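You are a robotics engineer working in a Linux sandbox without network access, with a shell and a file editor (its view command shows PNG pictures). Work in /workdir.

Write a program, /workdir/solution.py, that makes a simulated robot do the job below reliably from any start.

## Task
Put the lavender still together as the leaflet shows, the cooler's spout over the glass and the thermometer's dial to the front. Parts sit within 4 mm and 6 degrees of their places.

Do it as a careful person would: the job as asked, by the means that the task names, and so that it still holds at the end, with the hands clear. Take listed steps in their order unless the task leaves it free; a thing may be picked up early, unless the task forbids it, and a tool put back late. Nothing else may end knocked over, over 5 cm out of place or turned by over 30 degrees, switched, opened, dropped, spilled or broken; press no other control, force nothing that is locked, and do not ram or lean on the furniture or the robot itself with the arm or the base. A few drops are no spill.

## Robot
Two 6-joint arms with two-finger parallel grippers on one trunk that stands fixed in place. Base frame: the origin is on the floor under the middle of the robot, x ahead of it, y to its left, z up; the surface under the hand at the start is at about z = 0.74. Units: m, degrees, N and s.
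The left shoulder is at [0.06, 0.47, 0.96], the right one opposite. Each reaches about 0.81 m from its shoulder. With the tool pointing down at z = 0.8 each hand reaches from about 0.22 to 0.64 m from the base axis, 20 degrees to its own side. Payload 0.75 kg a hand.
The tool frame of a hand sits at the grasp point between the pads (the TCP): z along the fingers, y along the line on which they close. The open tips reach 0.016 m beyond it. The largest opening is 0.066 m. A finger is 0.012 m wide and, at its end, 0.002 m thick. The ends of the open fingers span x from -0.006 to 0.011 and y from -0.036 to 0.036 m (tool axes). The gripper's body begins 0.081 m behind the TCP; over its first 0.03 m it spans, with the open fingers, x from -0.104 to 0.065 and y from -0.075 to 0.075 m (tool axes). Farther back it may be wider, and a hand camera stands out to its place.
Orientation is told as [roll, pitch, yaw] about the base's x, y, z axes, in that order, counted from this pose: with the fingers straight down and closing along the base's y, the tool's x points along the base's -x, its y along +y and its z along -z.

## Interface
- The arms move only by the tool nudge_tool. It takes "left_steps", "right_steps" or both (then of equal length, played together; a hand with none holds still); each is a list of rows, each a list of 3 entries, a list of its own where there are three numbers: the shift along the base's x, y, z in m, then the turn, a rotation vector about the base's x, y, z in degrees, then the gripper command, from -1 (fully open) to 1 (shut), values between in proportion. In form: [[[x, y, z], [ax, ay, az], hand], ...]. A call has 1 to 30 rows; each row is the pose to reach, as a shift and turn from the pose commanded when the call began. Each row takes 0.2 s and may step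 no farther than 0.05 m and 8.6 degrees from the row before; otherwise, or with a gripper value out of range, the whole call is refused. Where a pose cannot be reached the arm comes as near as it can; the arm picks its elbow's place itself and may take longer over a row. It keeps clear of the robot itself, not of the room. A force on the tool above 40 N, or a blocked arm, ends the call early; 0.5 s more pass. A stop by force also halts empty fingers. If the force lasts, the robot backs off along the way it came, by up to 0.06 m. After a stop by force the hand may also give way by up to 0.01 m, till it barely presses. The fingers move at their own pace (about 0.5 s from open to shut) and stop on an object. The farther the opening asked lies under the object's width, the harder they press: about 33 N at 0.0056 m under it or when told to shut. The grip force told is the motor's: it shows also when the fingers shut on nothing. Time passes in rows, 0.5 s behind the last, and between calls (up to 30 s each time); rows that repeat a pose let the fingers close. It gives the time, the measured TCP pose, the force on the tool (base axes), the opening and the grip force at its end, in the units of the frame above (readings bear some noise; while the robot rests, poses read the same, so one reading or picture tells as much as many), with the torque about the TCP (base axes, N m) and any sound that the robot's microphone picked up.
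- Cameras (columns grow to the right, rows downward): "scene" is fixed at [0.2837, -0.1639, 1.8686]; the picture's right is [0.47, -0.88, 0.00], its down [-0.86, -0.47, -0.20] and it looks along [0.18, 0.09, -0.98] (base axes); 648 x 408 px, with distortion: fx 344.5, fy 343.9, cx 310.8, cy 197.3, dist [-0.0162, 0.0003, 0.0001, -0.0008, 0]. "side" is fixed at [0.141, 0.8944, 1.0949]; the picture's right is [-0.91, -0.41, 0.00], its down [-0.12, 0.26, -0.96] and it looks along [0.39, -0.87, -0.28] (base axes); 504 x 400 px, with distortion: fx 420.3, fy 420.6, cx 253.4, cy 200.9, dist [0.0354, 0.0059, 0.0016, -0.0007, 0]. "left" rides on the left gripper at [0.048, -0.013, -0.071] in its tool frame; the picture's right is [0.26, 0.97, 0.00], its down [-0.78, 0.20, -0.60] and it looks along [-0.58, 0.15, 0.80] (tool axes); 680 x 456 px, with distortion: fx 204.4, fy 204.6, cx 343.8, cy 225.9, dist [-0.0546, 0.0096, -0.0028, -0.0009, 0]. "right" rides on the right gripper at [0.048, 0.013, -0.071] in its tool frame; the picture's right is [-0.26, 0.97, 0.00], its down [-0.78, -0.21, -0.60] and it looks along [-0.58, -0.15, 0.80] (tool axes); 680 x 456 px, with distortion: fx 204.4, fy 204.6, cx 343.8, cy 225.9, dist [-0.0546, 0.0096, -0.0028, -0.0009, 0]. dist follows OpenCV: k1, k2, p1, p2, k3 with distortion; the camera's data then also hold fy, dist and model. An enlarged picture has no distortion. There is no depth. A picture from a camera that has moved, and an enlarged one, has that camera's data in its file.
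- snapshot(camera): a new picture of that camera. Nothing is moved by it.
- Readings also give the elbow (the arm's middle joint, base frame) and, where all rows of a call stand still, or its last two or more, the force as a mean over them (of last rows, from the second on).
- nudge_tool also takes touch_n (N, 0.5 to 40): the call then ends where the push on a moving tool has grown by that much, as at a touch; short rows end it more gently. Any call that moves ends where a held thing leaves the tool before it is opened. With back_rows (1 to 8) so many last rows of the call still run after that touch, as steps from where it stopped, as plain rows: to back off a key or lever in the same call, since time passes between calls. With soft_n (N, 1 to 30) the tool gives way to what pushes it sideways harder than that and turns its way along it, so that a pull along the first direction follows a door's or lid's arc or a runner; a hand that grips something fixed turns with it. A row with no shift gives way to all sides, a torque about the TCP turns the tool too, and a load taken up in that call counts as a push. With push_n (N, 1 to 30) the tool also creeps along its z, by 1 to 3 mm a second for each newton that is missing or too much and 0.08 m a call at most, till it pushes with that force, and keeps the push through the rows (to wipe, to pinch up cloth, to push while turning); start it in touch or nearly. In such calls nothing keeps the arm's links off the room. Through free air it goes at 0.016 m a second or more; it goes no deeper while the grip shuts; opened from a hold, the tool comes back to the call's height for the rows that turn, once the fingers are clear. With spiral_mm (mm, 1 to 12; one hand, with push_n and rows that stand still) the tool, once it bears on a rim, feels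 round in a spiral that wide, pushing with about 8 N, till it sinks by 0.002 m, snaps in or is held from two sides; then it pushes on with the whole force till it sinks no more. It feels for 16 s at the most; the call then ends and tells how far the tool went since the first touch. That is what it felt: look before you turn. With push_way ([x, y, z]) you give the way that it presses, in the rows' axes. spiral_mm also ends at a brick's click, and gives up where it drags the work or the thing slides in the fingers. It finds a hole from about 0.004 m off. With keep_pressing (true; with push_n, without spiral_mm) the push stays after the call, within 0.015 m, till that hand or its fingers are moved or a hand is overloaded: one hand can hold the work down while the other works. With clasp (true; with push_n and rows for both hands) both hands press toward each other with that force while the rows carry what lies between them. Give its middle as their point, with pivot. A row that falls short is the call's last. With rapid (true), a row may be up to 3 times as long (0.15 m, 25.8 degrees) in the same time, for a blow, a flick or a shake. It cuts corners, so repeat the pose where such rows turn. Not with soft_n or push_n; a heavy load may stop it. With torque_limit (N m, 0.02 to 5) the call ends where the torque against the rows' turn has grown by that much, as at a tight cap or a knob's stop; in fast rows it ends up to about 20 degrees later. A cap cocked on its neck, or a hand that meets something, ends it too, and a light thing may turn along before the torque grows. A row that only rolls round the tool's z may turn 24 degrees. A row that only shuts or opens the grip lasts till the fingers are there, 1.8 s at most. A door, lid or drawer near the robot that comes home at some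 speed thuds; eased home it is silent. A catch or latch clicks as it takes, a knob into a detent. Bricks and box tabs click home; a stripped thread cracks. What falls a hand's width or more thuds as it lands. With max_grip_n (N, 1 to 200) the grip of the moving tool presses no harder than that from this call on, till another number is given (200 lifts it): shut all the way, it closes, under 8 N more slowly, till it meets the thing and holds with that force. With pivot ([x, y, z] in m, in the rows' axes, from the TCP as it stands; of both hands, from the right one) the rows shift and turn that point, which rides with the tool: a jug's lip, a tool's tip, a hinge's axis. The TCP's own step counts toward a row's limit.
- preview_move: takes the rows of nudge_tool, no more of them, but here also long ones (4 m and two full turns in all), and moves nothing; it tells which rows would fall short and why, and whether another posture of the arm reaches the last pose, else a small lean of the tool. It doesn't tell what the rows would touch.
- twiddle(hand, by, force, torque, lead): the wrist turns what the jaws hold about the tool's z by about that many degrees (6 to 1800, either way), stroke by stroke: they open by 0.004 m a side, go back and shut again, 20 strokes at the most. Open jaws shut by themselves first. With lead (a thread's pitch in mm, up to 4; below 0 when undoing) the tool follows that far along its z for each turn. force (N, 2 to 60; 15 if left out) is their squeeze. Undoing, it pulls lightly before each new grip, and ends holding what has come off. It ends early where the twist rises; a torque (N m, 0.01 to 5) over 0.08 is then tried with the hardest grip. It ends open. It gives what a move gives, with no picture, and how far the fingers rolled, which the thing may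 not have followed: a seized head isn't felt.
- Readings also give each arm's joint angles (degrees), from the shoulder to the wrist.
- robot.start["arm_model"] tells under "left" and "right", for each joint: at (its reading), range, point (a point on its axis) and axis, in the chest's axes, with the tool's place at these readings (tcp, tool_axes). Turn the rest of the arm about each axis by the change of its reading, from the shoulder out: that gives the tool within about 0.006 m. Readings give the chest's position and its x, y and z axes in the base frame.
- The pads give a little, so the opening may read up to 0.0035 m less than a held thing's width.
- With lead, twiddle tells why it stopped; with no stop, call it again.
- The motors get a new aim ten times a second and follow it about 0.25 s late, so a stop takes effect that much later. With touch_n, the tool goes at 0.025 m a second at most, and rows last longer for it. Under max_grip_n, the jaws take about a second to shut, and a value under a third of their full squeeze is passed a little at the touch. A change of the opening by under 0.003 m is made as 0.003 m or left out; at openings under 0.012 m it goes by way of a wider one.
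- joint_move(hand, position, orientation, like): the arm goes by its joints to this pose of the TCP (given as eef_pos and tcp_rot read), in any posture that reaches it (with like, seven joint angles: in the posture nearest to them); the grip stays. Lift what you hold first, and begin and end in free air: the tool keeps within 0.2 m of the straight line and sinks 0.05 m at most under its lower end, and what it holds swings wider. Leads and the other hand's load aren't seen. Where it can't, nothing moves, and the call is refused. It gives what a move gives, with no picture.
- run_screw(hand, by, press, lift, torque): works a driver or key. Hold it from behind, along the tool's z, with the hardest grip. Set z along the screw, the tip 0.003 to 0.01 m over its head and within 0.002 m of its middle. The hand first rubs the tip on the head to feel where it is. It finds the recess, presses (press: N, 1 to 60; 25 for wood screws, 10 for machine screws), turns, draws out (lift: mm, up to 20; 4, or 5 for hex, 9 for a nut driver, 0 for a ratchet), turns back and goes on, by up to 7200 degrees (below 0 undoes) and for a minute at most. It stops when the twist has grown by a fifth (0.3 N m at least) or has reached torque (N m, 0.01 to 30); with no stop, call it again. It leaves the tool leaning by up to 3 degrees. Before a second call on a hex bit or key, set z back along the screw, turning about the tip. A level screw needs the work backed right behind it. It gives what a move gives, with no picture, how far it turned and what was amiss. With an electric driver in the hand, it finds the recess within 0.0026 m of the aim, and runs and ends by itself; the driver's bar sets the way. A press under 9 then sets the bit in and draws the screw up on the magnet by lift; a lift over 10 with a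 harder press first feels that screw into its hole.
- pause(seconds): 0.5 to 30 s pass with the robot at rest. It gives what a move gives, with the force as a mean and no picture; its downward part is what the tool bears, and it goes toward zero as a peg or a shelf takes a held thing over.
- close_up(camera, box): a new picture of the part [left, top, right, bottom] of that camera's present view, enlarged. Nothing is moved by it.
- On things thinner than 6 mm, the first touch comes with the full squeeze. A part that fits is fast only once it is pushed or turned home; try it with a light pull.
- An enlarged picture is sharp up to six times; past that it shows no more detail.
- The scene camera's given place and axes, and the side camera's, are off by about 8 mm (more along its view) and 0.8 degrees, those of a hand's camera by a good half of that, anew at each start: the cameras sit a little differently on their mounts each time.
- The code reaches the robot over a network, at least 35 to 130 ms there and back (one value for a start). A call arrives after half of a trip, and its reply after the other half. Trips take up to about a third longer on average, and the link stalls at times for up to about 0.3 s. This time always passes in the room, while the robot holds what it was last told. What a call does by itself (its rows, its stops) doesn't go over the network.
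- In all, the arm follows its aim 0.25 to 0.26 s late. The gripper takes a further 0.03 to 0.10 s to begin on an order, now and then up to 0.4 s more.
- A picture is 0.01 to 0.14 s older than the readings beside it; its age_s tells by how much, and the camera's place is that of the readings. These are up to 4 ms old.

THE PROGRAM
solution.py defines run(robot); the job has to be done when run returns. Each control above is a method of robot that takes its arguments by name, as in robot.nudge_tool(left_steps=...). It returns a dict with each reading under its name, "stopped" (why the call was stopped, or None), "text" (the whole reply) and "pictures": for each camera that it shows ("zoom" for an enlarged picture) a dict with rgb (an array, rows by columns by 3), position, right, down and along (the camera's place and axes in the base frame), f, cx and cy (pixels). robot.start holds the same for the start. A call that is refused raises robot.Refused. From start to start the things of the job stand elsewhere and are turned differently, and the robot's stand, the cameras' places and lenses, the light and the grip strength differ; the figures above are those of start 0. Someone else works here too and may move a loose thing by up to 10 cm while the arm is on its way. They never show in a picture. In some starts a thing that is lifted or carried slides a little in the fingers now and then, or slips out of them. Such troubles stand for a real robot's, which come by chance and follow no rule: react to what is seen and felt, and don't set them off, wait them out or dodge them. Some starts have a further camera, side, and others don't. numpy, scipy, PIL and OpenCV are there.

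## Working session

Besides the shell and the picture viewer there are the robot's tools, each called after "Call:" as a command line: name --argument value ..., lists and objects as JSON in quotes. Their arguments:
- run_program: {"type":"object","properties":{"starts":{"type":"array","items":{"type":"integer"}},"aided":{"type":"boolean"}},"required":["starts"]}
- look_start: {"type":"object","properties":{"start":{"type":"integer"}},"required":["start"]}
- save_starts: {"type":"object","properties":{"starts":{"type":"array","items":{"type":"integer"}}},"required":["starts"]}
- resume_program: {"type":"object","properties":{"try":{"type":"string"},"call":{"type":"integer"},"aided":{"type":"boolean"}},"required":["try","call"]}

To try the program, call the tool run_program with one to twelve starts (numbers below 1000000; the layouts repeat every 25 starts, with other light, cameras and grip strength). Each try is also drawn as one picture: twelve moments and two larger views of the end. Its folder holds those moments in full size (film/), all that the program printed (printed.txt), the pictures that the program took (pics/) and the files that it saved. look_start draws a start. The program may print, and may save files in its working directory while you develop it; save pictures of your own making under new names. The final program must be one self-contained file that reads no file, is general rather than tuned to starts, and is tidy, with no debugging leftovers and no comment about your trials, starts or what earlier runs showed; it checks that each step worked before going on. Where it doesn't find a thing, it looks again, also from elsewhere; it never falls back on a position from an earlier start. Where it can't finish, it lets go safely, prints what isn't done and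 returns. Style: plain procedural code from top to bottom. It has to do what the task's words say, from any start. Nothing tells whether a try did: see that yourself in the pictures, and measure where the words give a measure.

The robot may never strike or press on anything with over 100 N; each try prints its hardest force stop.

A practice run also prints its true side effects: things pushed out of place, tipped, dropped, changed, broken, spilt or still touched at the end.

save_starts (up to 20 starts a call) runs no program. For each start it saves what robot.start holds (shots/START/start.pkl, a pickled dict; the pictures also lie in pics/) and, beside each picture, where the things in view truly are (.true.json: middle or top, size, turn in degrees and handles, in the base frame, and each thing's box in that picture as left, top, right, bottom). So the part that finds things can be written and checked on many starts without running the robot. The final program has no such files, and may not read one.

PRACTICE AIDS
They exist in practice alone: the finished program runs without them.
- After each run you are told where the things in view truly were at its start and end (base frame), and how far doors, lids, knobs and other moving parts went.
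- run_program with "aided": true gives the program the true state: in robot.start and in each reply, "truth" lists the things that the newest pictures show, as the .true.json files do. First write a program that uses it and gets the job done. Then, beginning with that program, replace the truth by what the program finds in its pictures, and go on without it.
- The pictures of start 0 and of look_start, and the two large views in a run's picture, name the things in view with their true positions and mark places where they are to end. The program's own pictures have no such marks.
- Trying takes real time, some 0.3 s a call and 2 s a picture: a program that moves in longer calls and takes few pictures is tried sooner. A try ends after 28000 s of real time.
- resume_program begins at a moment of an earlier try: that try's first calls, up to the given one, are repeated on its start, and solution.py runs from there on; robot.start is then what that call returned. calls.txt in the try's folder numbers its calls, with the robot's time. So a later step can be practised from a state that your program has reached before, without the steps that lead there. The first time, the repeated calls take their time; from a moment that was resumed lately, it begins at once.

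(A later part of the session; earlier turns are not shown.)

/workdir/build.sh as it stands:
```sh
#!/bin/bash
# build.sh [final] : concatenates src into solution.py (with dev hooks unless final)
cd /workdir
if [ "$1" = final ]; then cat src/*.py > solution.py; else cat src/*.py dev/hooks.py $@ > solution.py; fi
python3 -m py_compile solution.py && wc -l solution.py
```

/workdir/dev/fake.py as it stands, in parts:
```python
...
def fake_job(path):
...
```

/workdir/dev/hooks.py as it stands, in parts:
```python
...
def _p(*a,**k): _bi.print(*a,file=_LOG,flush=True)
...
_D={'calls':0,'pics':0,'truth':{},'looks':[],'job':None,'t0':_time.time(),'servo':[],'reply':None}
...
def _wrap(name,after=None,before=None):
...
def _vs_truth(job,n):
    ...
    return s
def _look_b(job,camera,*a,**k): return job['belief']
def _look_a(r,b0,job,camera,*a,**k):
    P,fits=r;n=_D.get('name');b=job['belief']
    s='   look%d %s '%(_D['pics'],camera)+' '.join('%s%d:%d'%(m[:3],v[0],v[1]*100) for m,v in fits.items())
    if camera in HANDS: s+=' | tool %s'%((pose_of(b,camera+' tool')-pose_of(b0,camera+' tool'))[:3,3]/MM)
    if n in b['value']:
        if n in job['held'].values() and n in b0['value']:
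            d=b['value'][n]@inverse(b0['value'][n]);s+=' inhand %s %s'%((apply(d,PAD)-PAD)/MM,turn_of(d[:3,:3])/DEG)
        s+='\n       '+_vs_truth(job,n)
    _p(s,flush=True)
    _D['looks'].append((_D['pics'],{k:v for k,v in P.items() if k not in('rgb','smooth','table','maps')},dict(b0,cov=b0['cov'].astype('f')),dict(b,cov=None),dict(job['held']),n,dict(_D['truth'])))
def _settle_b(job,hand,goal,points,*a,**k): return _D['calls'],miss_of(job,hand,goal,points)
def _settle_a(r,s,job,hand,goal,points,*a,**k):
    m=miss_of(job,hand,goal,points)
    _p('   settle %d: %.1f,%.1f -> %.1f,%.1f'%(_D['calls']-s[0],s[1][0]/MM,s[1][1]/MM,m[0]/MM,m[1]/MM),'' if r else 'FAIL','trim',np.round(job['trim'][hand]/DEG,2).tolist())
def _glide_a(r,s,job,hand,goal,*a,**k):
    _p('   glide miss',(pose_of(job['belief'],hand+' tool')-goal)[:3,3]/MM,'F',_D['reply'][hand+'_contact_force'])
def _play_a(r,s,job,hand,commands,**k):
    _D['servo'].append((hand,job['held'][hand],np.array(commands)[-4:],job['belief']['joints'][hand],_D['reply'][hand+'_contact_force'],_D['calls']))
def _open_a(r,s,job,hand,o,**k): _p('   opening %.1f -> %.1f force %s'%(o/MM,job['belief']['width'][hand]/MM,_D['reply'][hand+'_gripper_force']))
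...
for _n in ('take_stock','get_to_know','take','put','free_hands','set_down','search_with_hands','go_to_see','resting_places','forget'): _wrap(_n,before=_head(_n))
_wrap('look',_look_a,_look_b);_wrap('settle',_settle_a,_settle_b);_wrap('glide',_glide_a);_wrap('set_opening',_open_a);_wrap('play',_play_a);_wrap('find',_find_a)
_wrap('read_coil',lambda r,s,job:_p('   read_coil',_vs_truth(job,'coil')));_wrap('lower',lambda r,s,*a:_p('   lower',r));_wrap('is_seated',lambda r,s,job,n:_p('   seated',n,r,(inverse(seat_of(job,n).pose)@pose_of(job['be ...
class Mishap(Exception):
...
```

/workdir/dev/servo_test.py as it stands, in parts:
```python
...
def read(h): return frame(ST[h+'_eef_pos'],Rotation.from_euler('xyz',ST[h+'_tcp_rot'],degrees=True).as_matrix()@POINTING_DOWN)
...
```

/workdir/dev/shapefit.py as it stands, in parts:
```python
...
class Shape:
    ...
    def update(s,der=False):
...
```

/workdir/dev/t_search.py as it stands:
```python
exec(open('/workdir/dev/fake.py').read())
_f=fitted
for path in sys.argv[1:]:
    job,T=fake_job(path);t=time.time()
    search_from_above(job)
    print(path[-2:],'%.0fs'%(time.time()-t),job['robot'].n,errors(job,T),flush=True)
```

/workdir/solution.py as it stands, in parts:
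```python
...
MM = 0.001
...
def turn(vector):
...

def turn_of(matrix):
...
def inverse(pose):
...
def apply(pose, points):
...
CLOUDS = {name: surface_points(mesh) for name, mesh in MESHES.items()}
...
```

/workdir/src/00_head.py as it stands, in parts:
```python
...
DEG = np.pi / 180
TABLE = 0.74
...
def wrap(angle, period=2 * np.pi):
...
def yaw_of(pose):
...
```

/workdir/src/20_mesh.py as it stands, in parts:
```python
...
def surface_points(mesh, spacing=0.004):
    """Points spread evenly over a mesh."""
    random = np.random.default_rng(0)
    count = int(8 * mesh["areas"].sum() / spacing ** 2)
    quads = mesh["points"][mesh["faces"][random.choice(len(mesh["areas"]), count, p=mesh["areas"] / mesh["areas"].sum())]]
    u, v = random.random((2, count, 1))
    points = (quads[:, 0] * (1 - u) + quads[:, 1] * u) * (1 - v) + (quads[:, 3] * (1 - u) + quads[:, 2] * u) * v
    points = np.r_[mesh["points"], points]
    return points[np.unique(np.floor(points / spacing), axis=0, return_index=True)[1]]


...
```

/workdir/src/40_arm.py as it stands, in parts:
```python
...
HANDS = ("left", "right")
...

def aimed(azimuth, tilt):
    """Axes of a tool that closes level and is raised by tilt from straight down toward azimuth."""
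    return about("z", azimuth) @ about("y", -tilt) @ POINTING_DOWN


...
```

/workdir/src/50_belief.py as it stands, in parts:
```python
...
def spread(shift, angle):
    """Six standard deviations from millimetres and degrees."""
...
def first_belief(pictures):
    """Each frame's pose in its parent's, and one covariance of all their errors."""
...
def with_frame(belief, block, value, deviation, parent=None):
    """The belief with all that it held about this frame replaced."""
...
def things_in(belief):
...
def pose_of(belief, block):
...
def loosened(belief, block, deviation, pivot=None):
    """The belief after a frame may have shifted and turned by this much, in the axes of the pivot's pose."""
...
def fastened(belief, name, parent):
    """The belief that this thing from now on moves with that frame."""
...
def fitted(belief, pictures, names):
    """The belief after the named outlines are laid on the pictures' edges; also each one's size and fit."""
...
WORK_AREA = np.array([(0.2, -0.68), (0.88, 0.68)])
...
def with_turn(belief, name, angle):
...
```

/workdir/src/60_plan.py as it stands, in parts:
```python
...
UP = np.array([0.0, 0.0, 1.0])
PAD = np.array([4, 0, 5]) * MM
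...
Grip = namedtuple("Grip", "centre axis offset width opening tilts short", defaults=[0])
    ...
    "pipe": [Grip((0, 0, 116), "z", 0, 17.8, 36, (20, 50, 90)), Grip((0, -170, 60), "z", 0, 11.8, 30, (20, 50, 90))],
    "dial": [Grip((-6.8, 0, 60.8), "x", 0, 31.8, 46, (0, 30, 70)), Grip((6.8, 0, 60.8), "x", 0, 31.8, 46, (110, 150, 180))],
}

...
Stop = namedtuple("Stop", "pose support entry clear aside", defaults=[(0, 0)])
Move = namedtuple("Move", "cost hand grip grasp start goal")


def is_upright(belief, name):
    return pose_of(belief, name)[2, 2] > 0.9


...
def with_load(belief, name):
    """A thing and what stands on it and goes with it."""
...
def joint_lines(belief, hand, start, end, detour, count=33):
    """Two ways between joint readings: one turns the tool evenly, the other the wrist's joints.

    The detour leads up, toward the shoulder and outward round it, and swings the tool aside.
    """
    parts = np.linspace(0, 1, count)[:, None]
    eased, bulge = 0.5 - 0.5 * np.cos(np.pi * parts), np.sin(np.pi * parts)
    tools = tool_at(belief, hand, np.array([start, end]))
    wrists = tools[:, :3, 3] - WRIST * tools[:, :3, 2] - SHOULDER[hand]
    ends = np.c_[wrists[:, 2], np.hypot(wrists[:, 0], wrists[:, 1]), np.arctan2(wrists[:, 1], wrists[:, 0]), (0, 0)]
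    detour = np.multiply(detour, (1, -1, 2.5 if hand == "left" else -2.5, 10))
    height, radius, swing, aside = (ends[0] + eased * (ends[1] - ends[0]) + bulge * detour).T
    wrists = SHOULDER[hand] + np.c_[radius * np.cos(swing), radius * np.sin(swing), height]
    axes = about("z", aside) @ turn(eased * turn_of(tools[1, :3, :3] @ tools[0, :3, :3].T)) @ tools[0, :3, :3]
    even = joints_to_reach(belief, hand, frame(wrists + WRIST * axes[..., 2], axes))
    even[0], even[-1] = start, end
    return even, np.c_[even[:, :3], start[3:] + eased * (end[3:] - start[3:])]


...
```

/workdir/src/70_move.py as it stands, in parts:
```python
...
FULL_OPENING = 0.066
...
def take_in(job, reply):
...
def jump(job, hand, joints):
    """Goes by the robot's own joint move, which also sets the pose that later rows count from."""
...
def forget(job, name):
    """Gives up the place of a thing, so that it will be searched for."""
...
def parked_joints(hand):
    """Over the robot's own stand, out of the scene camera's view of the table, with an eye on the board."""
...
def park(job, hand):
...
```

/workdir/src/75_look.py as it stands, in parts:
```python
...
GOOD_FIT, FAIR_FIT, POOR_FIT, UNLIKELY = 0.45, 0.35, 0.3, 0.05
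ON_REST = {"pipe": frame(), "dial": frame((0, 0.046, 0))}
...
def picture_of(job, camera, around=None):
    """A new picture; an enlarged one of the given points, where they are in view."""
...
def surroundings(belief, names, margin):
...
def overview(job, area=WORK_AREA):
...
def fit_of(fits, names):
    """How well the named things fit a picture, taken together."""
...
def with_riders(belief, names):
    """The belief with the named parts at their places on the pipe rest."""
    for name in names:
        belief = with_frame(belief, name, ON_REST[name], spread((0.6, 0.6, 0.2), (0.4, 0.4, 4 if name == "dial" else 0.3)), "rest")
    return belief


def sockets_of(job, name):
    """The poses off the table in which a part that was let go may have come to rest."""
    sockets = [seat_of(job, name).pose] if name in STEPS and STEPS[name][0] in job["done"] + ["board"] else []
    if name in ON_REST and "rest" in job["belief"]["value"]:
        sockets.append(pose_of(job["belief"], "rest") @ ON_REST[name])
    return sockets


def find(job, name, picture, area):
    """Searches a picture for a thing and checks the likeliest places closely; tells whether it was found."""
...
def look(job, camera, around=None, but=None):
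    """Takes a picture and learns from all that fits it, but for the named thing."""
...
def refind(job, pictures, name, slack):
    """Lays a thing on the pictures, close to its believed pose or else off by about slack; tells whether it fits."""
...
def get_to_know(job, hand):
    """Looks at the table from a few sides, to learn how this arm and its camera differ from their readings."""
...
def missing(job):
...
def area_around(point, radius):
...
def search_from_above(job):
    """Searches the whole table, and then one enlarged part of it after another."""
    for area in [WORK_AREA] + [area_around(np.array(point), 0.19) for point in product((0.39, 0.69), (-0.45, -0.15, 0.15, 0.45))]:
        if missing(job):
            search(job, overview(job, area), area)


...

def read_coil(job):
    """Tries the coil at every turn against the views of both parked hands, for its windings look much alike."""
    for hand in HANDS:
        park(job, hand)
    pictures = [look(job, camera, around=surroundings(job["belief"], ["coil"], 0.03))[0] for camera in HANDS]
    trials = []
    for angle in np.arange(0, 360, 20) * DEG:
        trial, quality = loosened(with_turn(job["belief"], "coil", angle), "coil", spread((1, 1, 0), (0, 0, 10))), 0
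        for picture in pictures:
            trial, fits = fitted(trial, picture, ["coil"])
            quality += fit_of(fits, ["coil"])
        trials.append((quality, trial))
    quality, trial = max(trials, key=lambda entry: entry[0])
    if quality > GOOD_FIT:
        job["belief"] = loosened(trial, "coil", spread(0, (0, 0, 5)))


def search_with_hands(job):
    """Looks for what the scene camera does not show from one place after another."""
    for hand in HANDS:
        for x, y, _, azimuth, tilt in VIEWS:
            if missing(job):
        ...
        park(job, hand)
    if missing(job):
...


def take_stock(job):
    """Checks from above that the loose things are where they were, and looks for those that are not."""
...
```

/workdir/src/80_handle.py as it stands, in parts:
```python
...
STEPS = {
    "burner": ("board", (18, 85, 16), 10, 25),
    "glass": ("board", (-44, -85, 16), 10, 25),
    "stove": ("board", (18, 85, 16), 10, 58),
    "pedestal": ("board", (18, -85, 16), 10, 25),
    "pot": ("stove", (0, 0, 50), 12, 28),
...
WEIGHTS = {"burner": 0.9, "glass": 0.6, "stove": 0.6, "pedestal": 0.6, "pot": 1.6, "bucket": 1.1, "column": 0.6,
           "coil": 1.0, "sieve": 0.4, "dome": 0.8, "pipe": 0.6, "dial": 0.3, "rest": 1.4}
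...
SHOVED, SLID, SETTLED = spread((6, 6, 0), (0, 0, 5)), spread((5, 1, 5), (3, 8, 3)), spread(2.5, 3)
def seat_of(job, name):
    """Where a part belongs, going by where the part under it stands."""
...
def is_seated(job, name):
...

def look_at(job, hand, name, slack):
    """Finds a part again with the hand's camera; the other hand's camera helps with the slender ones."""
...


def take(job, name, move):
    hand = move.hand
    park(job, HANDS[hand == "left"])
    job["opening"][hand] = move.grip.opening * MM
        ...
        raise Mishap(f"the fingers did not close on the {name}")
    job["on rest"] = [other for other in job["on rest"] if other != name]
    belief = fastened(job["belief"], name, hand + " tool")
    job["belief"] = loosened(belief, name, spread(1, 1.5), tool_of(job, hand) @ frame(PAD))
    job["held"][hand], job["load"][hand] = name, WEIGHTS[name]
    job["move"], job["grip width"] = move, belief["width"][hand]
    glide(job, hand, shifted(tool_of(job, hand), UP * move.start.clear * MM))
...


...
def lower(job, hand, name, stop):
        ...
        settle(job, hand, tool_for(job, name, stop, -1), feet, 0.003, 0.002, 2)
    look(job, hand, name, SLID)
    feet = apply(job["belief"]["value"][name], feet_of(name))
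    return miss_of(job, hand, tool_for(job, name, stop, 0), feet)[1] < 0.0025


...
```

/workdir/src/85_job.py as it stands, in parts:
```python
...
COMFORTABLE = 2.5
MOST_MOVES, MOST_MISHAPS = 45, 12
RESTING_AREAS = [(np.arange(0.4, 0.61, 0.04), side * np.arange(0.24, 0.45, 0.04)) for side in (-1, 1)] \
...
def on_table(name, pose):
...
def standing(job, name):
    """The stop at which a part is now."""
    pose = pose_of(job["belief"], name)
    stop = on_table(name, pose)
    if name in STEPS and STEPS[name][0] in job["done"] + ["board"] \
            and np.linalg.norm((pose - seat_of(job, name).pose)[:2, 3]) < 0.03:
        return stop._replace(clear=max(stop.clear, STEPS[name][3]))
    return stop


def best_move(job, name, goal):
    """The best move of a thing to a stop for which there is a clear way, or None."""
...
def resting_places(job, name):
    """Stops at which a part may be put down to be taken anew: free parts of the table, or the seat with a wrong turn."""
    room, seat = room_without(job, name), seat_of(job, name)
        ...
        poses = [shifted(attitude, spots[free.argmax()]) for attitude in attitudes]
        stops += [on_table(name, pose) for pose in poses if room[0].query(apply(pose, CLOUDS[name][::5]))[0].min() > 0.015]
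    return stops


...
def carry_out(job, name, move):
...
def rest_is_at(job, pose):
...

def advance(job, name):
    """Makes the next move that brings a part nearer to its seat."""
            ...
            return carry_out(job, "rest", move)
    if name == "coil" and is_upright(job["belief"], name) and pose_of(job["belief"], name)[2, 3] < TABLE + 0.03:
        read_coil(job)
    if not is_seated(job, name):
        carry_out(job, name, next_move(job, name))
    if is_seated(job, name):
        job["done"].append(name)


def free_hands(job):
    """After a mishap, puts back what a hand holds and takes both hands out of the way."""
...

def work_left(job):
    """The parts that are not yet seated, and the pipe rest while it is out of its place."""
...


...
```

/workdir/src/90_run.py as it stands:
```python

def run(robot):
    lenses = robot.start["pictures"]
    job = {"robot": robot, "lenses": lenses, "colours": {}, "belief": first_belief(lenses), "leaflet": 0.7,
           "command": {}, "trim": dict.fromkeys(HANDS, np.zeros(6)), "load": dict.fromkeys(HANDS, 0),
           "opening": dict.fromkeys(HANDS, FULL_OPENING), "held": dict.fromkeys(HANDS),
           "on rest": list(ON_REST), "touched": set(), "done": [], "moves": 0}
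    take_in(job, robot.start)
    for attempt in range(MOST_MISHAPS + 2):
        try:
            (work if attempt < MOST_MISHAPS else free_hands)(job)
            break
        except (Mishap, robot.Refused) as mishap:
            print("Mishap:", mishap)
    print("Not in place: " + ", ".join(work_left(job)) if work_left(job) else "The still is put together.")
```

```bash
cd /workdir; python3 - <<'EOF'
def sub(path, old, new):
    s=open(path).read()
    assert s.count(old)==1,(path,old[:60],s.count(old))
    open(path,'w').write(s.replace(old,new))
H='src/80_handle.py'
s=open(H).read()
a=s.index('def look_at(');b=s.index('def take(')
s=s[:a]+'''def over_seat(job, name):
    return name in STEPS and STEPS[name][0] in job["done"] + ["board"] \\
        and np.linalg.norm((pose_of(job["belief"], name) - seat_of(job, name).pose)[:2, 3]) < 0.03


def pictures_at(job, hand, name):
    """Pictures of a part by this hand's camera and, over its seat, also by the other hand's from the side."""
    pictures = [look(job, hand, but=name)]
    if over_seat(job, name):
        around = surroundings(job["belief"], [name], 0.025)
        height = max((pose_of(job["belief"], name) - seat_of(job, name).pose)[2, 3], 0) + 0.03
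        pictures.append(look(job, other_hand(hand), np.r_[around, around - UP * height], name))
    return pictures


def look_at(job, hand, name, slack):
    """Finds a part again that may have moved by about slack, or by far more."""
    if not any(refind(job, pictures_at(job, hand, name), name, wider * slack) for wider in (1, 2.5)):
        if not job["held"][hand]:
            forget(job, name)
        raise Mishap(f"the {name} is not where it should be")


'''+s[b:]
open(H,'w').write(s)
sub(H,'park(job, HANDS[hand == "left"])','park(job, other_hand(hand))')
sub(H,'    look(job, hand, name, SLID)\n','    refind(job, pictures_at(job, hand, name), name, SLID)\n')
sub('src/40_arm.py','def aimed(','''def other_hand(hand):
    return "right" if hand == "left" else "left"


def aimed(''')
sub('src/85_job.py','''    pose = pose_of(job["belief"], name)
    stop = on_table(name, pose)
    if name in STEPS and STEPS[name][0] in job["done"] + ["board"] \\
            and np.linalg.norm((pose - seat_of(job, name).pose)[:2, 3]) < 0.03:
        return stop._replace(clear=max(stop.clear, STEPS[name][3]))
    return stop
''','''    stop = on_table(name, pose_of(job["belief"], name))
    return stop._replace(clear=max(stop.clear, STEPS[name][3])) if over_seat(job, name) else stop
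''')
L='src/75_look.py'
s=open(L).read()
a=s.index('def read_coil(');b=s.index('def search_with_hands')
s=s[:a]+'''def read_turn(job, name):
    """Tries a nearly round part at every turn against the views from above and from both parked hands."""
    for hand in HANDS:
        park(job, hand)
    pictures = [look(job, camera, surroundings(job["belief"], [name], 0.03), name) for camera in HANDS + ("scene",)]
    trials = []
    for angle in np.arange(0, 360, 15) * DEG:
        trial = loosened(with_turn(job["belief"], name, angle), name, spread((1, 1, 0), (0, 0, 8)))
        trials.append(fitted(trial, pictures, [name]))
    job["trials"]=trials;job["pictures"]=pictures
    trial, fits = max(trials, key=lambda entry: fit_of(entry[1], [name]))
    if fit_of(fits, [name]) > FAIR_FIT:
        job["belief"] = trial


'''+s[b:]
open(L,'w').write(s)
EOF
cat > dev/t_turn.py <<'EOF'
exec(open('/workdir/dev/fake.py').read())
def prepared(path):
    c=path+'/job.pkl';job,T=fake_job(path)
    if os.path.exists(c): job.update(pickle.load(open(c,'rb')))
    else:
        search_from_above(job)
        for h in HANDS*2:
            P=picture_of(job,h);job['belief']=fitted(job['belief'],[P],things_in(job['belief']))[0]
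        pickle.dump({k:job[k] for k in('belief','leaflet')},open(c,'wb'))
    return job,T
if __name__=='__main__':
  for path in sys.argv[2:]:
    job,T=prepared(path)
    for n in sys.argv[1].split(','):
        t=time.time();job['belief']=with_turn(job['belief'],n,2.0)
        read_turn(job,n)
        e=lambda b:wrap(yaw_of(pose_of(b,n))-yaw_of(T[n]))/DEG
        R=[(e(b),*f.get(n,(0,0))) for b,f in job['trials']]
        print(path[-2:],n,'%.0fs err %.1f'%(time.time()-t,e(job['belief'])),'Q:',' '.join('%.0f:%d:%.3f'%r for r in sorted(R,key=lambda r:-r[2])[:4]),'| S:',' '.join('%.0f:%.0f'%(r[0],r[1]*(r[2]-.3)) for r in sorted(R,key=lambda r:-r[1]*(r[2]-.3))[:5]),flush=True)
EOF
S=$(ls -d runs/021_start*); (python3 dev/t_turn.py bucket,coil $(echo "$S"|head -6) > v/t1.txt 2>&1 &) ; python3 dev/t_turn.py bucket,coil $(echo "$S"|tail -6) > v/t2.txt 2>&1; sleep 20; cat v/t1.txt v/t2.txt
```

```text
31 bucket 3s err -0.1 Q: -0:752:0.690 119:687:0.667 44:710:0.665 133:687:0.663 | S: -0:293 44:259 55:255 28:252 119:252
31 coil 4s err 6.8 Q: 7:703:0.797 -3:676:0.795 18:687:0.777 -15:701:0.776 | S: 7:349 -3:335 -15:333 31:329 18:328
38 bucket 3s err -0.7 Q: -1:801:0.801 113:699:0.778 129:702:0.778 144:714:0.770 | S: -1:402 1:347 99:338 144:336 129:335
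38 coil 4s err -2.7 Q: -3:731:0.766 -11:709:0.764 4:738:0.753 -22:732:0.734 | S: -3:340 4:335 -11:329 -22:318 17:312
50 bucket 4s err 0.8 Q: 1:788:0.772 175:700:0.771 162:707:0.771 147:706:0.768 | S: 1:372 162:333 147:331 175:330 -154:323
50 coil 5s err 6.9 Q: 7:743:0.783 -2:721:0.778 22:728:0.760 -13:736:0.759 | S: 7:359 -2:344 -13:338 22:335 33:324
51 bucket 4s err 159.1 Q: 159:625:0.797 146:636:0.794 -0:688:0.793 131:641:0.790 | S: -0:339 131:314 146:314 159:311 169:306
51 coil 5s err 6.9 Q: 7:755:0.759 -16:726:0.756 -5:758:0.755 18:769:0.738 | S: 7:347 -5:345 18:337 -16:331 -30:317
52 bucket 3s err 161.0 Q: 161:688:0.791 0:777:0.788 146:691:0.785 174:697:0.783 | S: 0:379 161:338 129:337 174:336 146:335
52 coil 10s err 2.3 Q: 2:670:0.815 -4:667:0.810 -13:677:0.794 15:695:0.781 | S: 2:345 -4:340 15:335 -13:335 25:322
53 bucket 3s err 176.8 Q: 177:647:0.777 -171:645:0.776 0:713:0.774 160:645:0.772 | S: 0:338 177:309 -171:307 160:304 -155:303
53 coil 4s err 4.7 Q: 5:882:0.690 -3:907:0.686 -15:866:0.678 18:917:0.667 | S: -3:350 5:344 18:336 -15:327 31:319
54 bucket 3s err -0.6 Q: -1:737:0.801 159:654:0.771 174:658:0.770 144:655:0.770 | S: -1:370 174:309 144:308 159:308 130:306
54 coil 4s err -15.6 Q: -16:781:0.773 -6:806:0.768 4:787:0.767 -28:780:0.748 | S: -6:377 -16:369 4:367 17:351 -28:350
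55 bucket 3s err 159.3 Q: 159:720:0.791 -0:808:0.789 144:714:0.788 173:728:0.775 | S: -0:395 159:354 144:349 114:348 173:346
55 coil 9s err -1.3 Q: -1:646:0.794 6:644:0.787 -13:646:0.787 -20:647:0.770 | S: -1:319 -13:315 6:314 -20:304 17:303
57 bucket 4s err 0.2 Q: 0:832:0.751 130:732:0.745 146:738:0.743 114:748:0.733 | S: 0:375 1:334 146:327 130:326 114:324
57 coil 4s err -6.6 Q: -7:686:0.769 0:715:0.765 -16:705:0.752 7:711:0.750 | S: 0:333 -7:322 7:320 -16:318 22:285
58 bucket 4s err 0.5 Q: 0:840:0.771 115:743:0.763 130:747:0.762 144:742:0.753 | S: 0:396 1:362 130:345 115:344 101:342
58 coil 5s err 4.2 Q: 4:706:0.800 -6:719:0.787 -15:708:0.781 13:716:0.773 | S: 4:353 -6:350 -15:340 13:339 28:322
59 bucket 3s err 174.6 Q: 175:736:0.777 -168:728:0.775 0:816:0.771 161:735:0.770 | S: 0:384 175:351 -168:346 161:346 -154:342
59 coil 10s err 0.5 Q: 1:718:0.772 -8:734:0.762 9:729:0.755 18:735:0.741 | S: -8:339 1:339 9:332 18:324 -21:310
60 bucket 3s err -0.7 Q: -1:842:0.779 -175:737:0.770 175:740:0.769 160:737:0.765 | S: -1:403 175:347 -175:347 160:343 -141:341
60 coil 4s err -2.9 Q: -3:685:0.791 -13:684:0.778 8:697:0.773 -26:659:0.766 | S: -3:336 8:330 -13:327 20:310 -26:307
```

```bash
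cd /workdir; cat > dev/t_turn2.py <<'EOF'
exec(open('/workdir/dev/t_turn.py').read().split("\nif __name__")[0])
for path in sys.argv[1:]:
    job,T=prepared(path);n='coil'
    job['belief']=with_turn(job['belief'],n,2.0);b0=None
    read_turn(job,n);P=job['pictures']
    e=lambda b:wrap(yaw_of(pose_of(b,n))-yaw_of(T[n]))/DEG
    out=[]
    for b,f in sorted(job['trials'],key=lambda t:-t[1][n][0]*(t[1][n][1]-.3))[:3]:
        s='%.0f'%e(b)
        for k in range(5):
            b,f=fitted(loosened(b,n,spread((.5,.5,.5),(0,0,8))),P,[n])
            if k in(0,2,4): s+='>%.0f'%e(b)
        out.append(s+' (%.3f)'%f[n][1])
    print(path[-2:],*out,flush=True)
EOF
S=$(ls -d runs/021_start*); (python3 dev/t_turn2.py $(echo "$S"|head -6) > v/t1.txt 2>&1 &) ; python3 dev/t_turn2.py $(echo "$S"|tail -6) > v/t2.txt 2>&1; sleep 10; cat v/t1.txt v/t2.txt
```

```text
31 6>5>0>-2 (0.802) -3>-2>-2>-2 (0.800) -16>-11>-4>-3 (0.796)
38 -3>-3>-3>-3 (0.771) 5>-0>-3>-3 (0.776) -12>-8>-4>-4 (0.778)
50 7>6>4>3 (0.782) -14>-12>-8>-5 (0.777) -2>-1>1>1 (0.788)
51 -6>-5>-5>-4 (0.764) 6>4>3>1 (0.757) -17>-14>-10>-8 (0.776)
52 0>1>2>3 (0.814) -8>-5>0>1 (0.820) 14>11>6>3 (0.816)
53 -5>-4>-4>-4 (0.701) 4>1>-0>-1 (0.699) -16>-13>-7>-3 (0.699)
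54 -6>-6>-6>-7 (0.765) 3>2>-1>-3 (0.765) -16>-13>-10>-8 (0.765)
55 -1>-0>-0>-0 (0.787) -12>-9>-2>-1 (0.786) 6>3>1>1 (0.799)
57 -2>-1>-1>1 (0.765) -21>-16>-9>-5 (0.770) -12>-9>-5>-2 (0.768)
58 -7>-6>-3>-1 (0.800) 4>4>4>4 (0.803) 13>10>8>5 (0.809)
59 -8>-4>-1>1 (0.774) -0>1>2>1 (0.773) 8>7>6>4 (0.762)
60 10>7>3>1 (0.793) -0>-1>-2>-1 (0.796) -10>-9>-8>-6 (0.781)
```

```bash
cd /workdir; python3 - <<'EOF'
def sub(path, old, new):
    s=open(path).read()
    assert s.count(old)==1,(path,old[:60],s.count(old))
    open(path,'w').write(s.replace(old,new))
L='src/75_look.py'
s=open(L).read()
a=s.index('def read_turn(');b=s.index('def search_with_hands')
s=s[:a]+'''def fitted_at(belief, pictures, name, yaw):
    """Lays a thing on the pictures, starting from this turn; gives what that is worth, the belief and the fit."""
    belief = with_turn(belief, name, yaw - yaw_of(pose_of(belief, name)))
    belief, fits = fitted(loosened(belief, name, spread((1, 1, 0.5), (0, 0, 8))), pictures, [name])
    count, quality = fits.get(name, (0, 0))
    return count * (quality - POOR_FIT), belief, quality


def read_turn(job, name):
    """Tries a nearly round part at every turn against the views from above and from both parked hands."""
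    for hand in HANDS:
        park(job, hand)
    pictures = [look(job, camera, surroundings(job["belief"], [name], 0.03), name) for camera in HANDS + ("scene",)]
    trials = [fitted_at(job["belief"], pictures, name, yaw) for yaw in np.arange(0, 360, 15) * DEG]
    _, trial, quality = max(trials, key=lambda entry: entry[0])
    for _ in range(6):
        _, trial, quality = fitted_at(job["belief"], pictures, name, yaw_of(pose_of(trial, name)))
    if quality > FAIR_FIT:
        job["belief"] = trial


'''+s[b:]
open(L,'w').write(s)
sub(L,'''    sockets = [seat_of(job, name).pose] if name in STEPS and STEPS[name][0] in job["done"] + ["board"] else []
    if name in ON_REST and "rest" in job["belief"]["value"]:
''','''    known, sockets = things_in(job["belief"]), []
    if name in STEPS and STEPS[name][0] in known and (name != "pipe" or "coil" in known):
        sockets.append(seat_of(job, name).pose)
    if name in ON_REST and "rest" in known:
''')
sub(L,'''    if missing(job):
        raise Mishap(''','''    if missing(job):
        job["touched"].update(set(missing(job)) & set(STEPS))
        raise Mishap(''')
sub(L,'''        belief = with_frame(belief, name, ON_REST[name], spread((0.6, 0.6, 0.2), (0.4, 0.4, 4 if name == "dial" else 0.3)), "rest")
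''','''        play_in_socket = spread((0.6, 0.6, 0.2), (0.4, 0.4, 4 if name == "dial" else 0.3))
        belief = with_frame(belief, name, ON_REST[name], play_in_socket, "rest")
''')
sub(L,'''    for area in [WORK_AREA] + [area_around(np.array(point), 0.19) for point in product((0.39, 0.69), (-0.45, -0.15, 0.15, 0.45))]:
''','''    middles = np.array(list(product((0.39, 0.69), (-0.45, -0.15, 0.15, 0.45))))
    for area in [WORK_AREA] + [area_around(middle, 0.19) for middle in middles]:
''')
sub('src/70_move.py','''    job["on rest"] = [other for other in job["on rest"] if other != name]
''','''    job["on rest"] = [other for other in job["on rest"] if other != name]
    job["done"] = [other for other in job["done"] if other in job["belief"]["value"]]
''')
sub('src/80_handle.py','name, WEIGHTS[name]\n','name, sum(WEIGHTS[part] for part in with_load(belief, name))\n')
J='src/85_job.py'
sub(J,'''def advance(job, name):''','''def check_spout(job):
    """Reads the seated bucket's turn anew; if it is off, the bucket has to be moved again with what is in it."""
    read_turn(job, "bucket")
    if not is_seated(job, "bucket"):
        job["done"].remove("bucket")
        if "coil" in job["done"]:
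            job["belief"] = fastened(job["belief"], "coil", "bucket")


def advance(job, name):''')
sub(J,'''    if name == "coil" and is_upright(job["belief"], name) and pose_of(job["belief"], name)[2, 3] < TABLE + 0.03:
        read_coil(job)
''','''    if name in ("bucket", "coil") and is_upright(job["belief"], name) and not over_seat(job, name):
        read_turn(job, name)
''')
sub(J,'''        job["done"].append(name)
''','''        job["done"].append(name)
        if name in ("bucket", "coil"):
            check_spout(job)
''')
s=open(J).read()
a=s.index('def work_left(')
s=s[:a]+'''def parts_left(job):
    return [name for name in STEPS if name not in job["done"]]


def rest_is_astray(job):
    return "rest" in job["touched"] and ("rest" in missing(job) or not rest_is_at(job, job["rest's place"]))


def get_ready(job):
    for hand in HANDS:
        jump(job, hand, parked_joints(hand))
    search_from_above(job)
    for hand in HANDS[::-1]:
        get_to_know(job, hand)


def assemble(job):
    """Goes on with the still from wherever it stands, till it is done or something goes wrong."""
    while parts_left(job) and job["moves"] < MOST_MOVES:
        job["moves"] += 1
        take_stock(job)
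        advance(job, parts_left(job)[0])


def put_rest_back(job):
    for _ in range(3):
        if rest_is_astray(job) and "rest" in missing(job):
            find(job, "rest", overview(job), WORK_AREA)
        if rest_is_astray(job) and "rest" not in missing(job):
            carry_out(job, "rest", best_move(job, "rest", on_table("rest", job["rest's place"])))


def persist(job, step, tries):
    """Takes a step, and after a mishap frees the hands and takes it again."""
    for attempt in range(tries):
        try:
            if attempt:
                free_hands(job)
            return step(job)
        except (Mishap, job["robot"].Refused) as mishap:
            print("Mishap:", mishap)
'''
open(J,'w').write(s)
open('src/90_run.py','w').write('''

def run(robot):
    lenses = robot.start["pictures"]
    job = {"robot": robot, "lenses": lenses, "colours": {}, "belief": first_belief(lenses), "leaflet": 0.7,
           "command": {}, "trim": dict.fromkeys(HANDS, np.zeros(6)), "load": dict.fromkeys(HANDS, 0),
           "opening": dict.fromkeys(HANDS, FULL_OPENING), "held": dict.fromkeys(HANDS),
           "on rest": list(ON_REST), "touched": set(), "done": [], "moves": 0}
    take_in(job, robot.start)
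    for step, tries in ((get_ready, 2), (assemble, 12), (free_hands, 2), (put_rest_back, 3), (free_hands, 2)):
        persist(job, step, tries)
    left = parts_left(job) + ["rest"] * rest_is_astray(job)
    print("Not in place: " + ", ".join(left) if left else "The still is put together.")
''')
sub(J,'MOST_MOVES, MOST_MISHAPS = 45, 12','MOST_MOVES = 45')
EOF
awk 'length>120{print FILENAME":"FNR": "length}' src/*.py
```

```text
src/20_mesh.py:63: 122
src/60_plan.py:35: 124
src/60_plan.py:204: 129
src/85_job.py:34: 121
src/85_job.py:46: 123
```

```bash
cd /workdir; python3 - <<'EOF'
def sub(path, old, new):
    s=open(path).read()
    assert s.count(old)==1,(path,old[:60],s.count(old))
    open(path,'w').write(s.replace(old,new))
J='src/85_job.py'
s=open(J).read()
a=s.index('def put_rest_back(')
s=s[:a]+'''def put_rest_back(job):
    for _ in range(3):
        if rest_is_astray(job):
            if "rest" in missing(job):
                take_stock(job)
            carry_out(job, "rest", best_move(job, "rest", on_table("rest", job["rest's place"])))


def stand_clear(job):
    for hand in HANDS:
        park(job, hand)


def persist(job, step, tries):
    """Takes a step; after a mishap, frees the hands and takes it again."""
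    for _ in range(tries):
        try:
            if job["upset"]:
                free_hands(job)
            job["upset"] = False
            return step(job)
        except (Mishap, job["robot"].Refused) as mishap:
            print("Mishap:", mishap)
            job["upset"] = True
'''
open(J,'w').write(s)
# stand_clear lives with park
sub(J,'''def stand_clear(job):
    for hand in HANDS:
        park(job, hand)


''','')
open('src/70_move.py','a').write('''

def stand_clear(job):
    for hand in HANDS:
        park(job, hand)
''')
L='src/75_look.py'
sub(L,'''    for hand in HANDS:
        park(job, hand)
    pictures =''','''    stand_clear(job)
    pictures =''')
sub(L,'''    for hand in HANDS:
        park(job, hand)
    search_from_above(job)''','''    stand_clear(job)
    search_from_above(job)''')
open('src/90_run.py','w').write('''

def run(robot):
    lenses = robot.start["pictures"]
    job = {"robot": robot, "lenses": lenses, "colours": {}, "belief": first_belief(lenses), "leaflet": 0.7,
           "trim": dict.fromkeys(HANDS, np.zeros(6)), "load": dict.fromkeys(HANDS, 0),
           "opening": dict.fromkeys(HANDS, FULL_OPENING), "held": dict.fromkeys(HANDS),
           "on rest": list(ON_REST), "touched": set(), "done": [], "moves": 0, "upset": False}
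    take_in(job, robot.start)
    job["command"] = dict(job["belief"]["joints"])
    for step, tries in ((get_ready, 2), (assemble, 12), (put_rest_back, 3), (stand_clear, 3)):
        persist(job, step, tries)
    left = parts_left(job) + ["rest"] * rest_is_astray(job)
    print("Not in place: " + ", ".join(left) if left else "The still is put together.")
''')
sub('src/20_mesh.py','''    quads = mesh["points"][mesh["faces"][random.choice(len(mesh["areas"]), count, p=mesh["areas"] / mesh["areas"].sum())]]
''','''    quads = mesh["points"][random.choice(mesh["faces"], count, p=mesh["areas"] / mesh["areas"].sum())]
''')
sub('src/60_plan.py','''(0, 30, 70)), Grip((6.8, 0, 60.8)''','''(0, 30, 70)),
             Grip((6.8, 0, 60.8)''')
sub('src/60_plan.py','''    detours = product((0,), np.arange(0, 0.26, 0.05), (0, 0.05, 0.1, 0.15), (0, -0.03, 0.03, -0.06, 0.06)) \\
        if name == "rest" else product((0, 0.03, 0.06, 0.1, 0.15, 0.2, 0.27), (0, 0.05, 0.11, 0.16, 0.21), (0, 0.07, 0.14), (0,))
    best, best_cost = None, np.inf
''','''    detours = LEVEL_DETOURS if name == "rest" else DETOURS
    best, best_cost = None, np.inf
''')
sub('src/60_plan.py','''Move = namedtuple("Move", "cost hand grip grasp start goal")
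''','''Move = namedtuple("Move", "cost hand grip grasp start goal")

# How far a way may bulge: up, toward the shoulder, outward round it, and with the tool swung aside.
DETOURS = list(product((0, 0.03, 0.06, 0.1, 0.15, 0.2, 0.27), (0, 0.05, 0.11, 0.16, 0.21), (0, 0.07, 0.14), [0]))
LEVEL_DETOURS = list(product([0], np.arange(0, 0.26, 0.05), (0, 0.05, 0.1, 0.15), (0, -0.03, 0.03, -0.06, 0.06)))
''')
sub('src/60_plan.py','''    """Two ways between joint readings: one turns the tool evenly, the other the wrist's joints.

    The detour leads up, toward the shoulder and outward round it, and swings the tool aside.
    """
''','''    """Two ways between joint readings, by a detour: one turns the tool evenly, the other the wrist's joints."""
''')
sub(J,'''"""Stops at which a part may be put down to be taken anew: free parts of the table, or the seat with a wrong turn."""''','''"""Stops at which a part may be put down to be taken anew: free spots of the table, or its seat, turned."""''')
sub(J,'''        stops += [on_table(name, pose) for pose in poses if room[0].query(apply(pose, CLOUDS[name][::5]))[0].min() > 0.015]
''','''        stops += [on_table(name, pose) for pose in poses
                  if room[0].query(apply(pose, CLOUDS[name][::5]))[0].min() > 0.015]
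''')
# hooks
s=open('dev/hooks.py').read()
a=s.index('def _look_b(');b=s.index('def _settle_b')
s=s[:a]+'''def _look_b(job,camera,*a,**k): return job['belief']
_fitted=fitted
def fitted(*a):
    r=_fitted(*a);_D['fits']=(_D.get('fits',[])+[r[1]])[-2:];return r
def _look_a(P,b0,job,camera,*a,**k):
    n=_D.get('name');b=job['belief'];P['number']=_D['pics']
    s='   look%d %s '%(_D['pics'],camera)+' '.join('%s%d:%d'%(m[:3],v[0],v[1]*100) for m,v in _D['fits'][-1].items())
    if camera in HANDS: s+=' | tool %s'%((pose_of(b,camera+' tool')-pose_of(b0,camera+' tool'))[:3,3]/MM)
    _p(s)
    _D['looks'].append([_D['pics'],{k:v for k,v in P.items() if k not in('rgb','smooth','table','maps')},dict(b0,cov=b0['cov'].astype('f')),dict(b,cov=None),dict(job['held']),n,dict(_D['truth'])])
def _refind_a(r,b0,job,pictures,n,slack):
    b=job['belief'];near,far=[fit_of(f,with_load(b,n)) for f in _D['fits']]
    s='     refind%s %d near %.2f far %.2f%s'%('' if r else ' FAILED',_D['fits'][0].get(n,(0,))[0],near,far,' FAR' if far>near+UNLIKELY else '')
    if n in job['held'].values():
        d=b['value'][n]@inverse(b0['value'][n]);s+=' inhand %s %s'%((apply(d,PAD)-PAD)/MM,turn_of(d[:3,:3])/DEG)
    _p(s+'\\n       '+_vs_truth(job,n))
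    for l in _D['looks'][-len(pictures):]: l[3]=dict(b,cov=None)
'''+s[b:]
s=s.replace("_wrap('look',_look_a,_look_b);","_wrap('look',_look_a,_look_b);_wrap('refind',_refind_a,_look_b);")
s=s.replace("_wrap('read_coil',lambda r,s,job:_p('   read_coil',_vs_truth(job,'coil')))","_wrap('read_turn',lambda r,s,job,n:_p('   read_turn',_vs_truth(job,n)))")
open('dev/hooks.py','w').write(s)
EOF
awk 'length>120{print FILENAME":"FNR": "length}' src/*.py; ./build.sh; python3 -m pyflakes solution.py 2>&1 | head; sed -i 's/job\[.trials.\]/[]/' dev/t_turn.py; python3 dev/t_turn.py bucket,coil runs/021_start31 runs/021_start51 runs/021_start54;  python3 dev/t_search.py runs/021_start38 runs/021_start50
```

```text
1960 solution.py
python3.13: No module named pyflakes
31 bucket 5s err -0.1 Q:  | S: 
31 coil 6s err -0.7 Q:  | S: 
51 bucket 7s err -0.1 Q:  | S: 
51 coil 6s err -1.4 Q:  | S: 
54 bucket 5s err 173.8 Q:  | S: 
54 coil 6s err -2.8 Q:  | S: 
38 27s 23 coil:2mm,17deg
50 23s 23 coil:2mm,74deg
```

```bash
cd /workdir; sed -i 's/for yaw in np.arange(0, 360, 15) \* DEG/for yaw in np.arange(0, 360, 6) * DEG/' src/75_look.py; S=$(ls -d runs/021_start*); (python3 dev/t_turn.py bucket,coil $(echo "$S"|head -6) > v/t1.txt 2>&1 &) ; python3 dev/t_turn.py bucket,coil $(echo "$S"|tail -6) > v/t2.txt 2>&1; sleep 15; cat v/t1.txt v/t2.txt | cut -c1-26 | paste - - 
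```

```text
31 bucket 9s err -0.1 Q:  	31 coil 11s err -0.7 Q:  |
38 bucket 10s err -0.7 Q: 	38 coil 12s err -2.8 Q:  |
50 bucket 10s err 0.9 Q:  	50 coil 12s err 2.3 Q:  | 
51 bucket 12s err -0.1 Q: 	51 coil 11s err -1.6 Q:  |
52 bucket 10s err 0.4 Q:  	52 coil 26s err 0.7 Q:  | 
53 bucket 14s err -0.2 Q: 	53 coil 12s err -2.0 Q:  |
54 bucket 9s err -0.8 Q:  	54 coil 11s err -4.8 Q:  |
55 bucket 9s err -0.2 Q:  	55 coil 26s err -0.3 Q:  |
57 bucket 9s err 0.5 Q:  |	57 coil 11s err 0.6 Q:  | 
58 bucket 9s err 0.4 Q:  |	58 coil 12s err 4.1 Q:  | 
59 bucket 12s err 0.6 Q:  	59 coil 25s err 3.6 Q:  | 
60 bucket 10s err -0.8 Q: 	60 coil 11s err -3.5 Q:  |
```

```bash
cd /workdir; ./build.sh
```

```text
1960 solution.py
```

Call:
run_program --starts '[27,31,47,38]' --aided true

```text
start 27: the program ran to its end; ended at 1055 s after 598 calls; force stops 0; side effects: none; picture: runs/022_start27/film.png
truly, at the start (base frame, m): spirit burner middle [0.649, 0.378, 0.761], turned -94.0 degrees; stove ring middle [0.457, 0.429, 0.769], turned -57.0 degrees; still pot middle [0.493, 0.239, 0.784], turned 3.0 degrees; still column middle [0.571, 0.413, 0.765], turned -93.0 degrees; lavender sieve middle [0.37, -0.458, 0.771], turned -86.0 degrees; onion dome middle [0.657, 0.19, 0.783], turned -120.0 degrees; catch glass middle [0.594, -0.433, 0.766], turned -79.0 degrees; cooler pedestal middle [0.48, -0.364, 0.777], turned -82.0 degrees; cooler bucket middle [0.507, -0.246, 0.782], turned -98.0 degrees; cooling coil middle [0.365, -0.312, 0.792], turned -89.0 degrees; swan neck pipe middle [0.696, -0.373, 0.821], turned -99.0 degrees; dial thermometer middle [0.716, -0.244, 0.788], turned -99.0 degrees; pipe rest middle [0.699, -0.356, 0.79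], turned -99.0 degrees
truly, at the end (base frame, m): spirit burner middle [0.531, 0.084, 0.777], turned -134.0 degrees; stove ring middle [0.531, 0.084, 0.785], turned -30.0 degrees; still pot middle [0.531, 0.085, 0.85], turned -90.0 degrees; still column middle [0.531, 0.085, 0.911], turned -83.0 degrees; lavender sieve middle [0.53, 0.084, 0.926], turned -56.0 degrees; onion dome middle [0.532, 0.085, 0.971], turned -131.0 degrees; catch glass middle [0.469, -0.084, 0.782], turned -71.0 degrees; cooler pedestal middle [0.53, -0.086, 0.793], turned -92.0 degrees; cooler bucket middle [0.519, -0.086, 0.867], turned -90.0 degrees; cooling coil middle [0.53, -0.085, 0.887], turned -93.0 degrees; swan neck pipe middle [0.532, 0.0, 0.994], turned -91.0 degrees; dial thermometer middle [0.532, 0.084, 1.057], turned -90.0 degrees
Mishap: the bucket is not where it should be
The still is put together.
END 598 calls 285 pics 1524s cpu 208s

start 31: the program ran to its end; ended at 976 s after 570 calls; force stops 0; side effects: none; picture: runs/022_start31/film.png
truly, at the start (base frame, m): spirit burner middle [0.661, 0.386, 0.761], turned -87.0 degrees; stove ring middle [0.39, 0.4, 0.769], turned -97.0 degrees; still pot middle [0.419, 0.23, 0.784], turned 9.0 degrees; still column middle [0.58, 0.384, 0.765], turned -102.0 degrees; lavender sieve middle [0.486, -0.405, 0.771], turned -108.0 degrees; onion dome middle [0.636, 0.249, 0.783], turned -56.0 degrees; catch glass middle [0.594, -0.473, 0.766], turned -109.0 degrees; cooler pedestal middle [0.554, -0.306, 0.777], turned -119.0 degrees; cooler bucket middle [0.355, -0.171, 0.782], turned -54.0 degrees; cooling coil middle [0.357, -0.343, 0.792], turned -77.0 degrees; swan neck pipe middle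 [0.69, -0.255, 0.821], turned -103.0 degrees; dial thermometer middle [0.718, -0.128, 0.788], turned -103.0 degrees
truly, at the end (base frame, m): spirit burner middle [0.529, 0.085, 0.777], turned -107.0 degrees; stove ring middle [0.53, 0.086, 0.785], turned -90.0 degrees; still pot middle [0.53, 0.085, 0.85], turned 90.0 degrees; still column middle [0.53, 0.084, 0.911], turned -91.0 degrees; lavender sieve middle [0.53, 0.084, 0.926], turned -58.0 degrees; onion dome middle [0.53, 0.085, 0.971], turned -46.0 degrees; catch glass middle [0.468, -0.085, 0.782], turned -99.0 degrees; cooler pedestal middle [0.531, -0.085, 0.793], turned -119.0 degrees; cooler bucket middle [0.52, -0.084, 0.867], turned -90.0 degrees; cooling coil middle [0.531, -0.083, 0.887], turned -93.0 degrees; swan neck pipe middle [0.531, 0.001, 0.994], turned -89.0 degrees; dial thermometer middle [0.53, 0.086, 1.056], turned -90.0 degrees
The still is put together.
END 570 calls 282 pics 1399s cpu 186s

start 47: the program ran to its end; ended at 952 s after 524 calls; force stops 0; side effects: none; picture: runs/022_start47/film.png
truly, at the start (base frame, m): spirit burner middle [0.66, 0.389, 0.761], turned -92.0 degrees; stove ring middle [0.441, 0.415, 0.769], turned -85.0 degrees; still pot middle [0.375, 0.261, 0.784], turned 20.0 degrees; still column middle [0.534, 0.285, 0.765], turned -73.0 degrees; lavender sieve middle [0.518, -0.49, 0.771], turned -100.0 degrees; onion dome middle [0.65, 0.275, 0.783], turned -117.0 degrees; catch glass middle [0.543, -0.373, 0.766], turned -122.0 degrees; cooler pedestal middle [0.412, -0.324, 0.777], turned -86.0 degrees; cooler bucket middle [0.578, -0.241, 0.782], turned -72.0 degrees; cooling coil middle [0.325, -0.372, 0.792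], turned -66.0 degrees; swan neck pipe middle [0.783, -0.267, 0.821], turned -71.0 degrees; dial thermometer middle [0.74, -0.144, 0.788], turned -71.0 degrees
truly, at the end (base frame, m): spirit burner middle [0.53, 0.085, 0.777], turned -103.0 degrees; stove ring middle [0.529, 0.086, 0.785], turned -90.0 degrees; still pot middle [0.529, 0.086, 0.85], turned 90.0 degrees; still column middle [0.528, 0.086, 0.911], turned -68.0 degrees; lavender sieve middle [0.529, 0.085, 0.926], turned -51.0 degrees; onion dome middle [0.528, 0.086, 0.971], turned -117.0 degrees; catch glass middle [0.469, -0.084, 0.782], turned -112.0 degrees; cooler pedestal middle [0.53, -0.085, 0.793], turned -107.0 degrees; cooler bucket middle [0.521, -0.085, 0.867], turned -90.0 degrees; cooling coil middle [0.531, -0.085, 0.887], turned -92.0 degrees; swan neck pipe middle [0.529, 0.001, 0.994], turned -89.0 degrees; dial thermometer middle [0.527, 0.086, 1.057], turned -90.0 degrees
The still is put together.
END 524 calls 253 pics 1329s cpu 181s

start 38: the program ran to its end; ended at 980 s after 545 calls; force stops 0; side effects: none; picture: runs/022_start38/film.png
truly, at the start (base frame, m): spirit burner middle [0.696, 0.414, 0.761], turned -86.0 degrees; stove ring middle [0.343, 0.415, 0.769], turned -123.0 degrees; still pot middle [0.448, 0.246, 0.784], turned -7.0 degrees; still column middle [0.591, 0.432, 0.765], turned -119.0 degrees; lavender sieve middle [0.579, -0.407, 0.771], turned -123.0 degrees; onion dome middle [0.633, 0.22, 0.783], turned -115.0 degrees; catch glass middle [0.589, -0.484, 0.766], turned -90.0 degrees; cooler pedestal middle [0.56, -0.26, 0.777], turned -110.0 degrees; cooler bucket middle [0.381, -0.256, 0.782], turned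 -71.0 degrees; cooling coil middle [0.432, -0.371, 0.792], turned -82.0 degrees; swan neck pipe middle [0.712, -0.249, 0.821], turned -75.0 degrees; dial thermometer middle [0.679, -0.122, 0.788], turned -75.0 degrees
truly, at the end (base frame, m): spirit burner middle [0.529, 0.085, 0.777], turned -136.0 degrees; stove ring middle [0.53, 0.085, 0.785], turned -90.0 degrees; still pot middle [0.531, 0.084, 0.85], turned -90.0 degrees; still column middle [0.531, 0.083, 0.911], turned -119.0 degrees; lavender sieve middle [0.53, 0.084, 0.926], turned -53.0 degrees; onion dome middle [0.532, 0.084, 0.971], turned -116.0 degrees; catch glass middle [0.469, -0.084, 0.782], turned -80.0 degrees; cooler pedestal middle [0.53, -0.085, 0.793], turned -100.0 degrees; cooler bucket middle [0.521, -0.085, 0.867], turned -90.0 degrees; cooling coil middle [0.532, -0.084, 0.887], turned -94.0 degrees; swan neck pipe middle [0.532, 0.0, 0.994], turned -90.0 degrees; dial thermometer middle [0.532, 0.085, 1.057], turned -90.0 degrees
Mishap: the stove is not where it should be
The still is put together.
END 545 calls 265 pics 1381s cpu 190s
```

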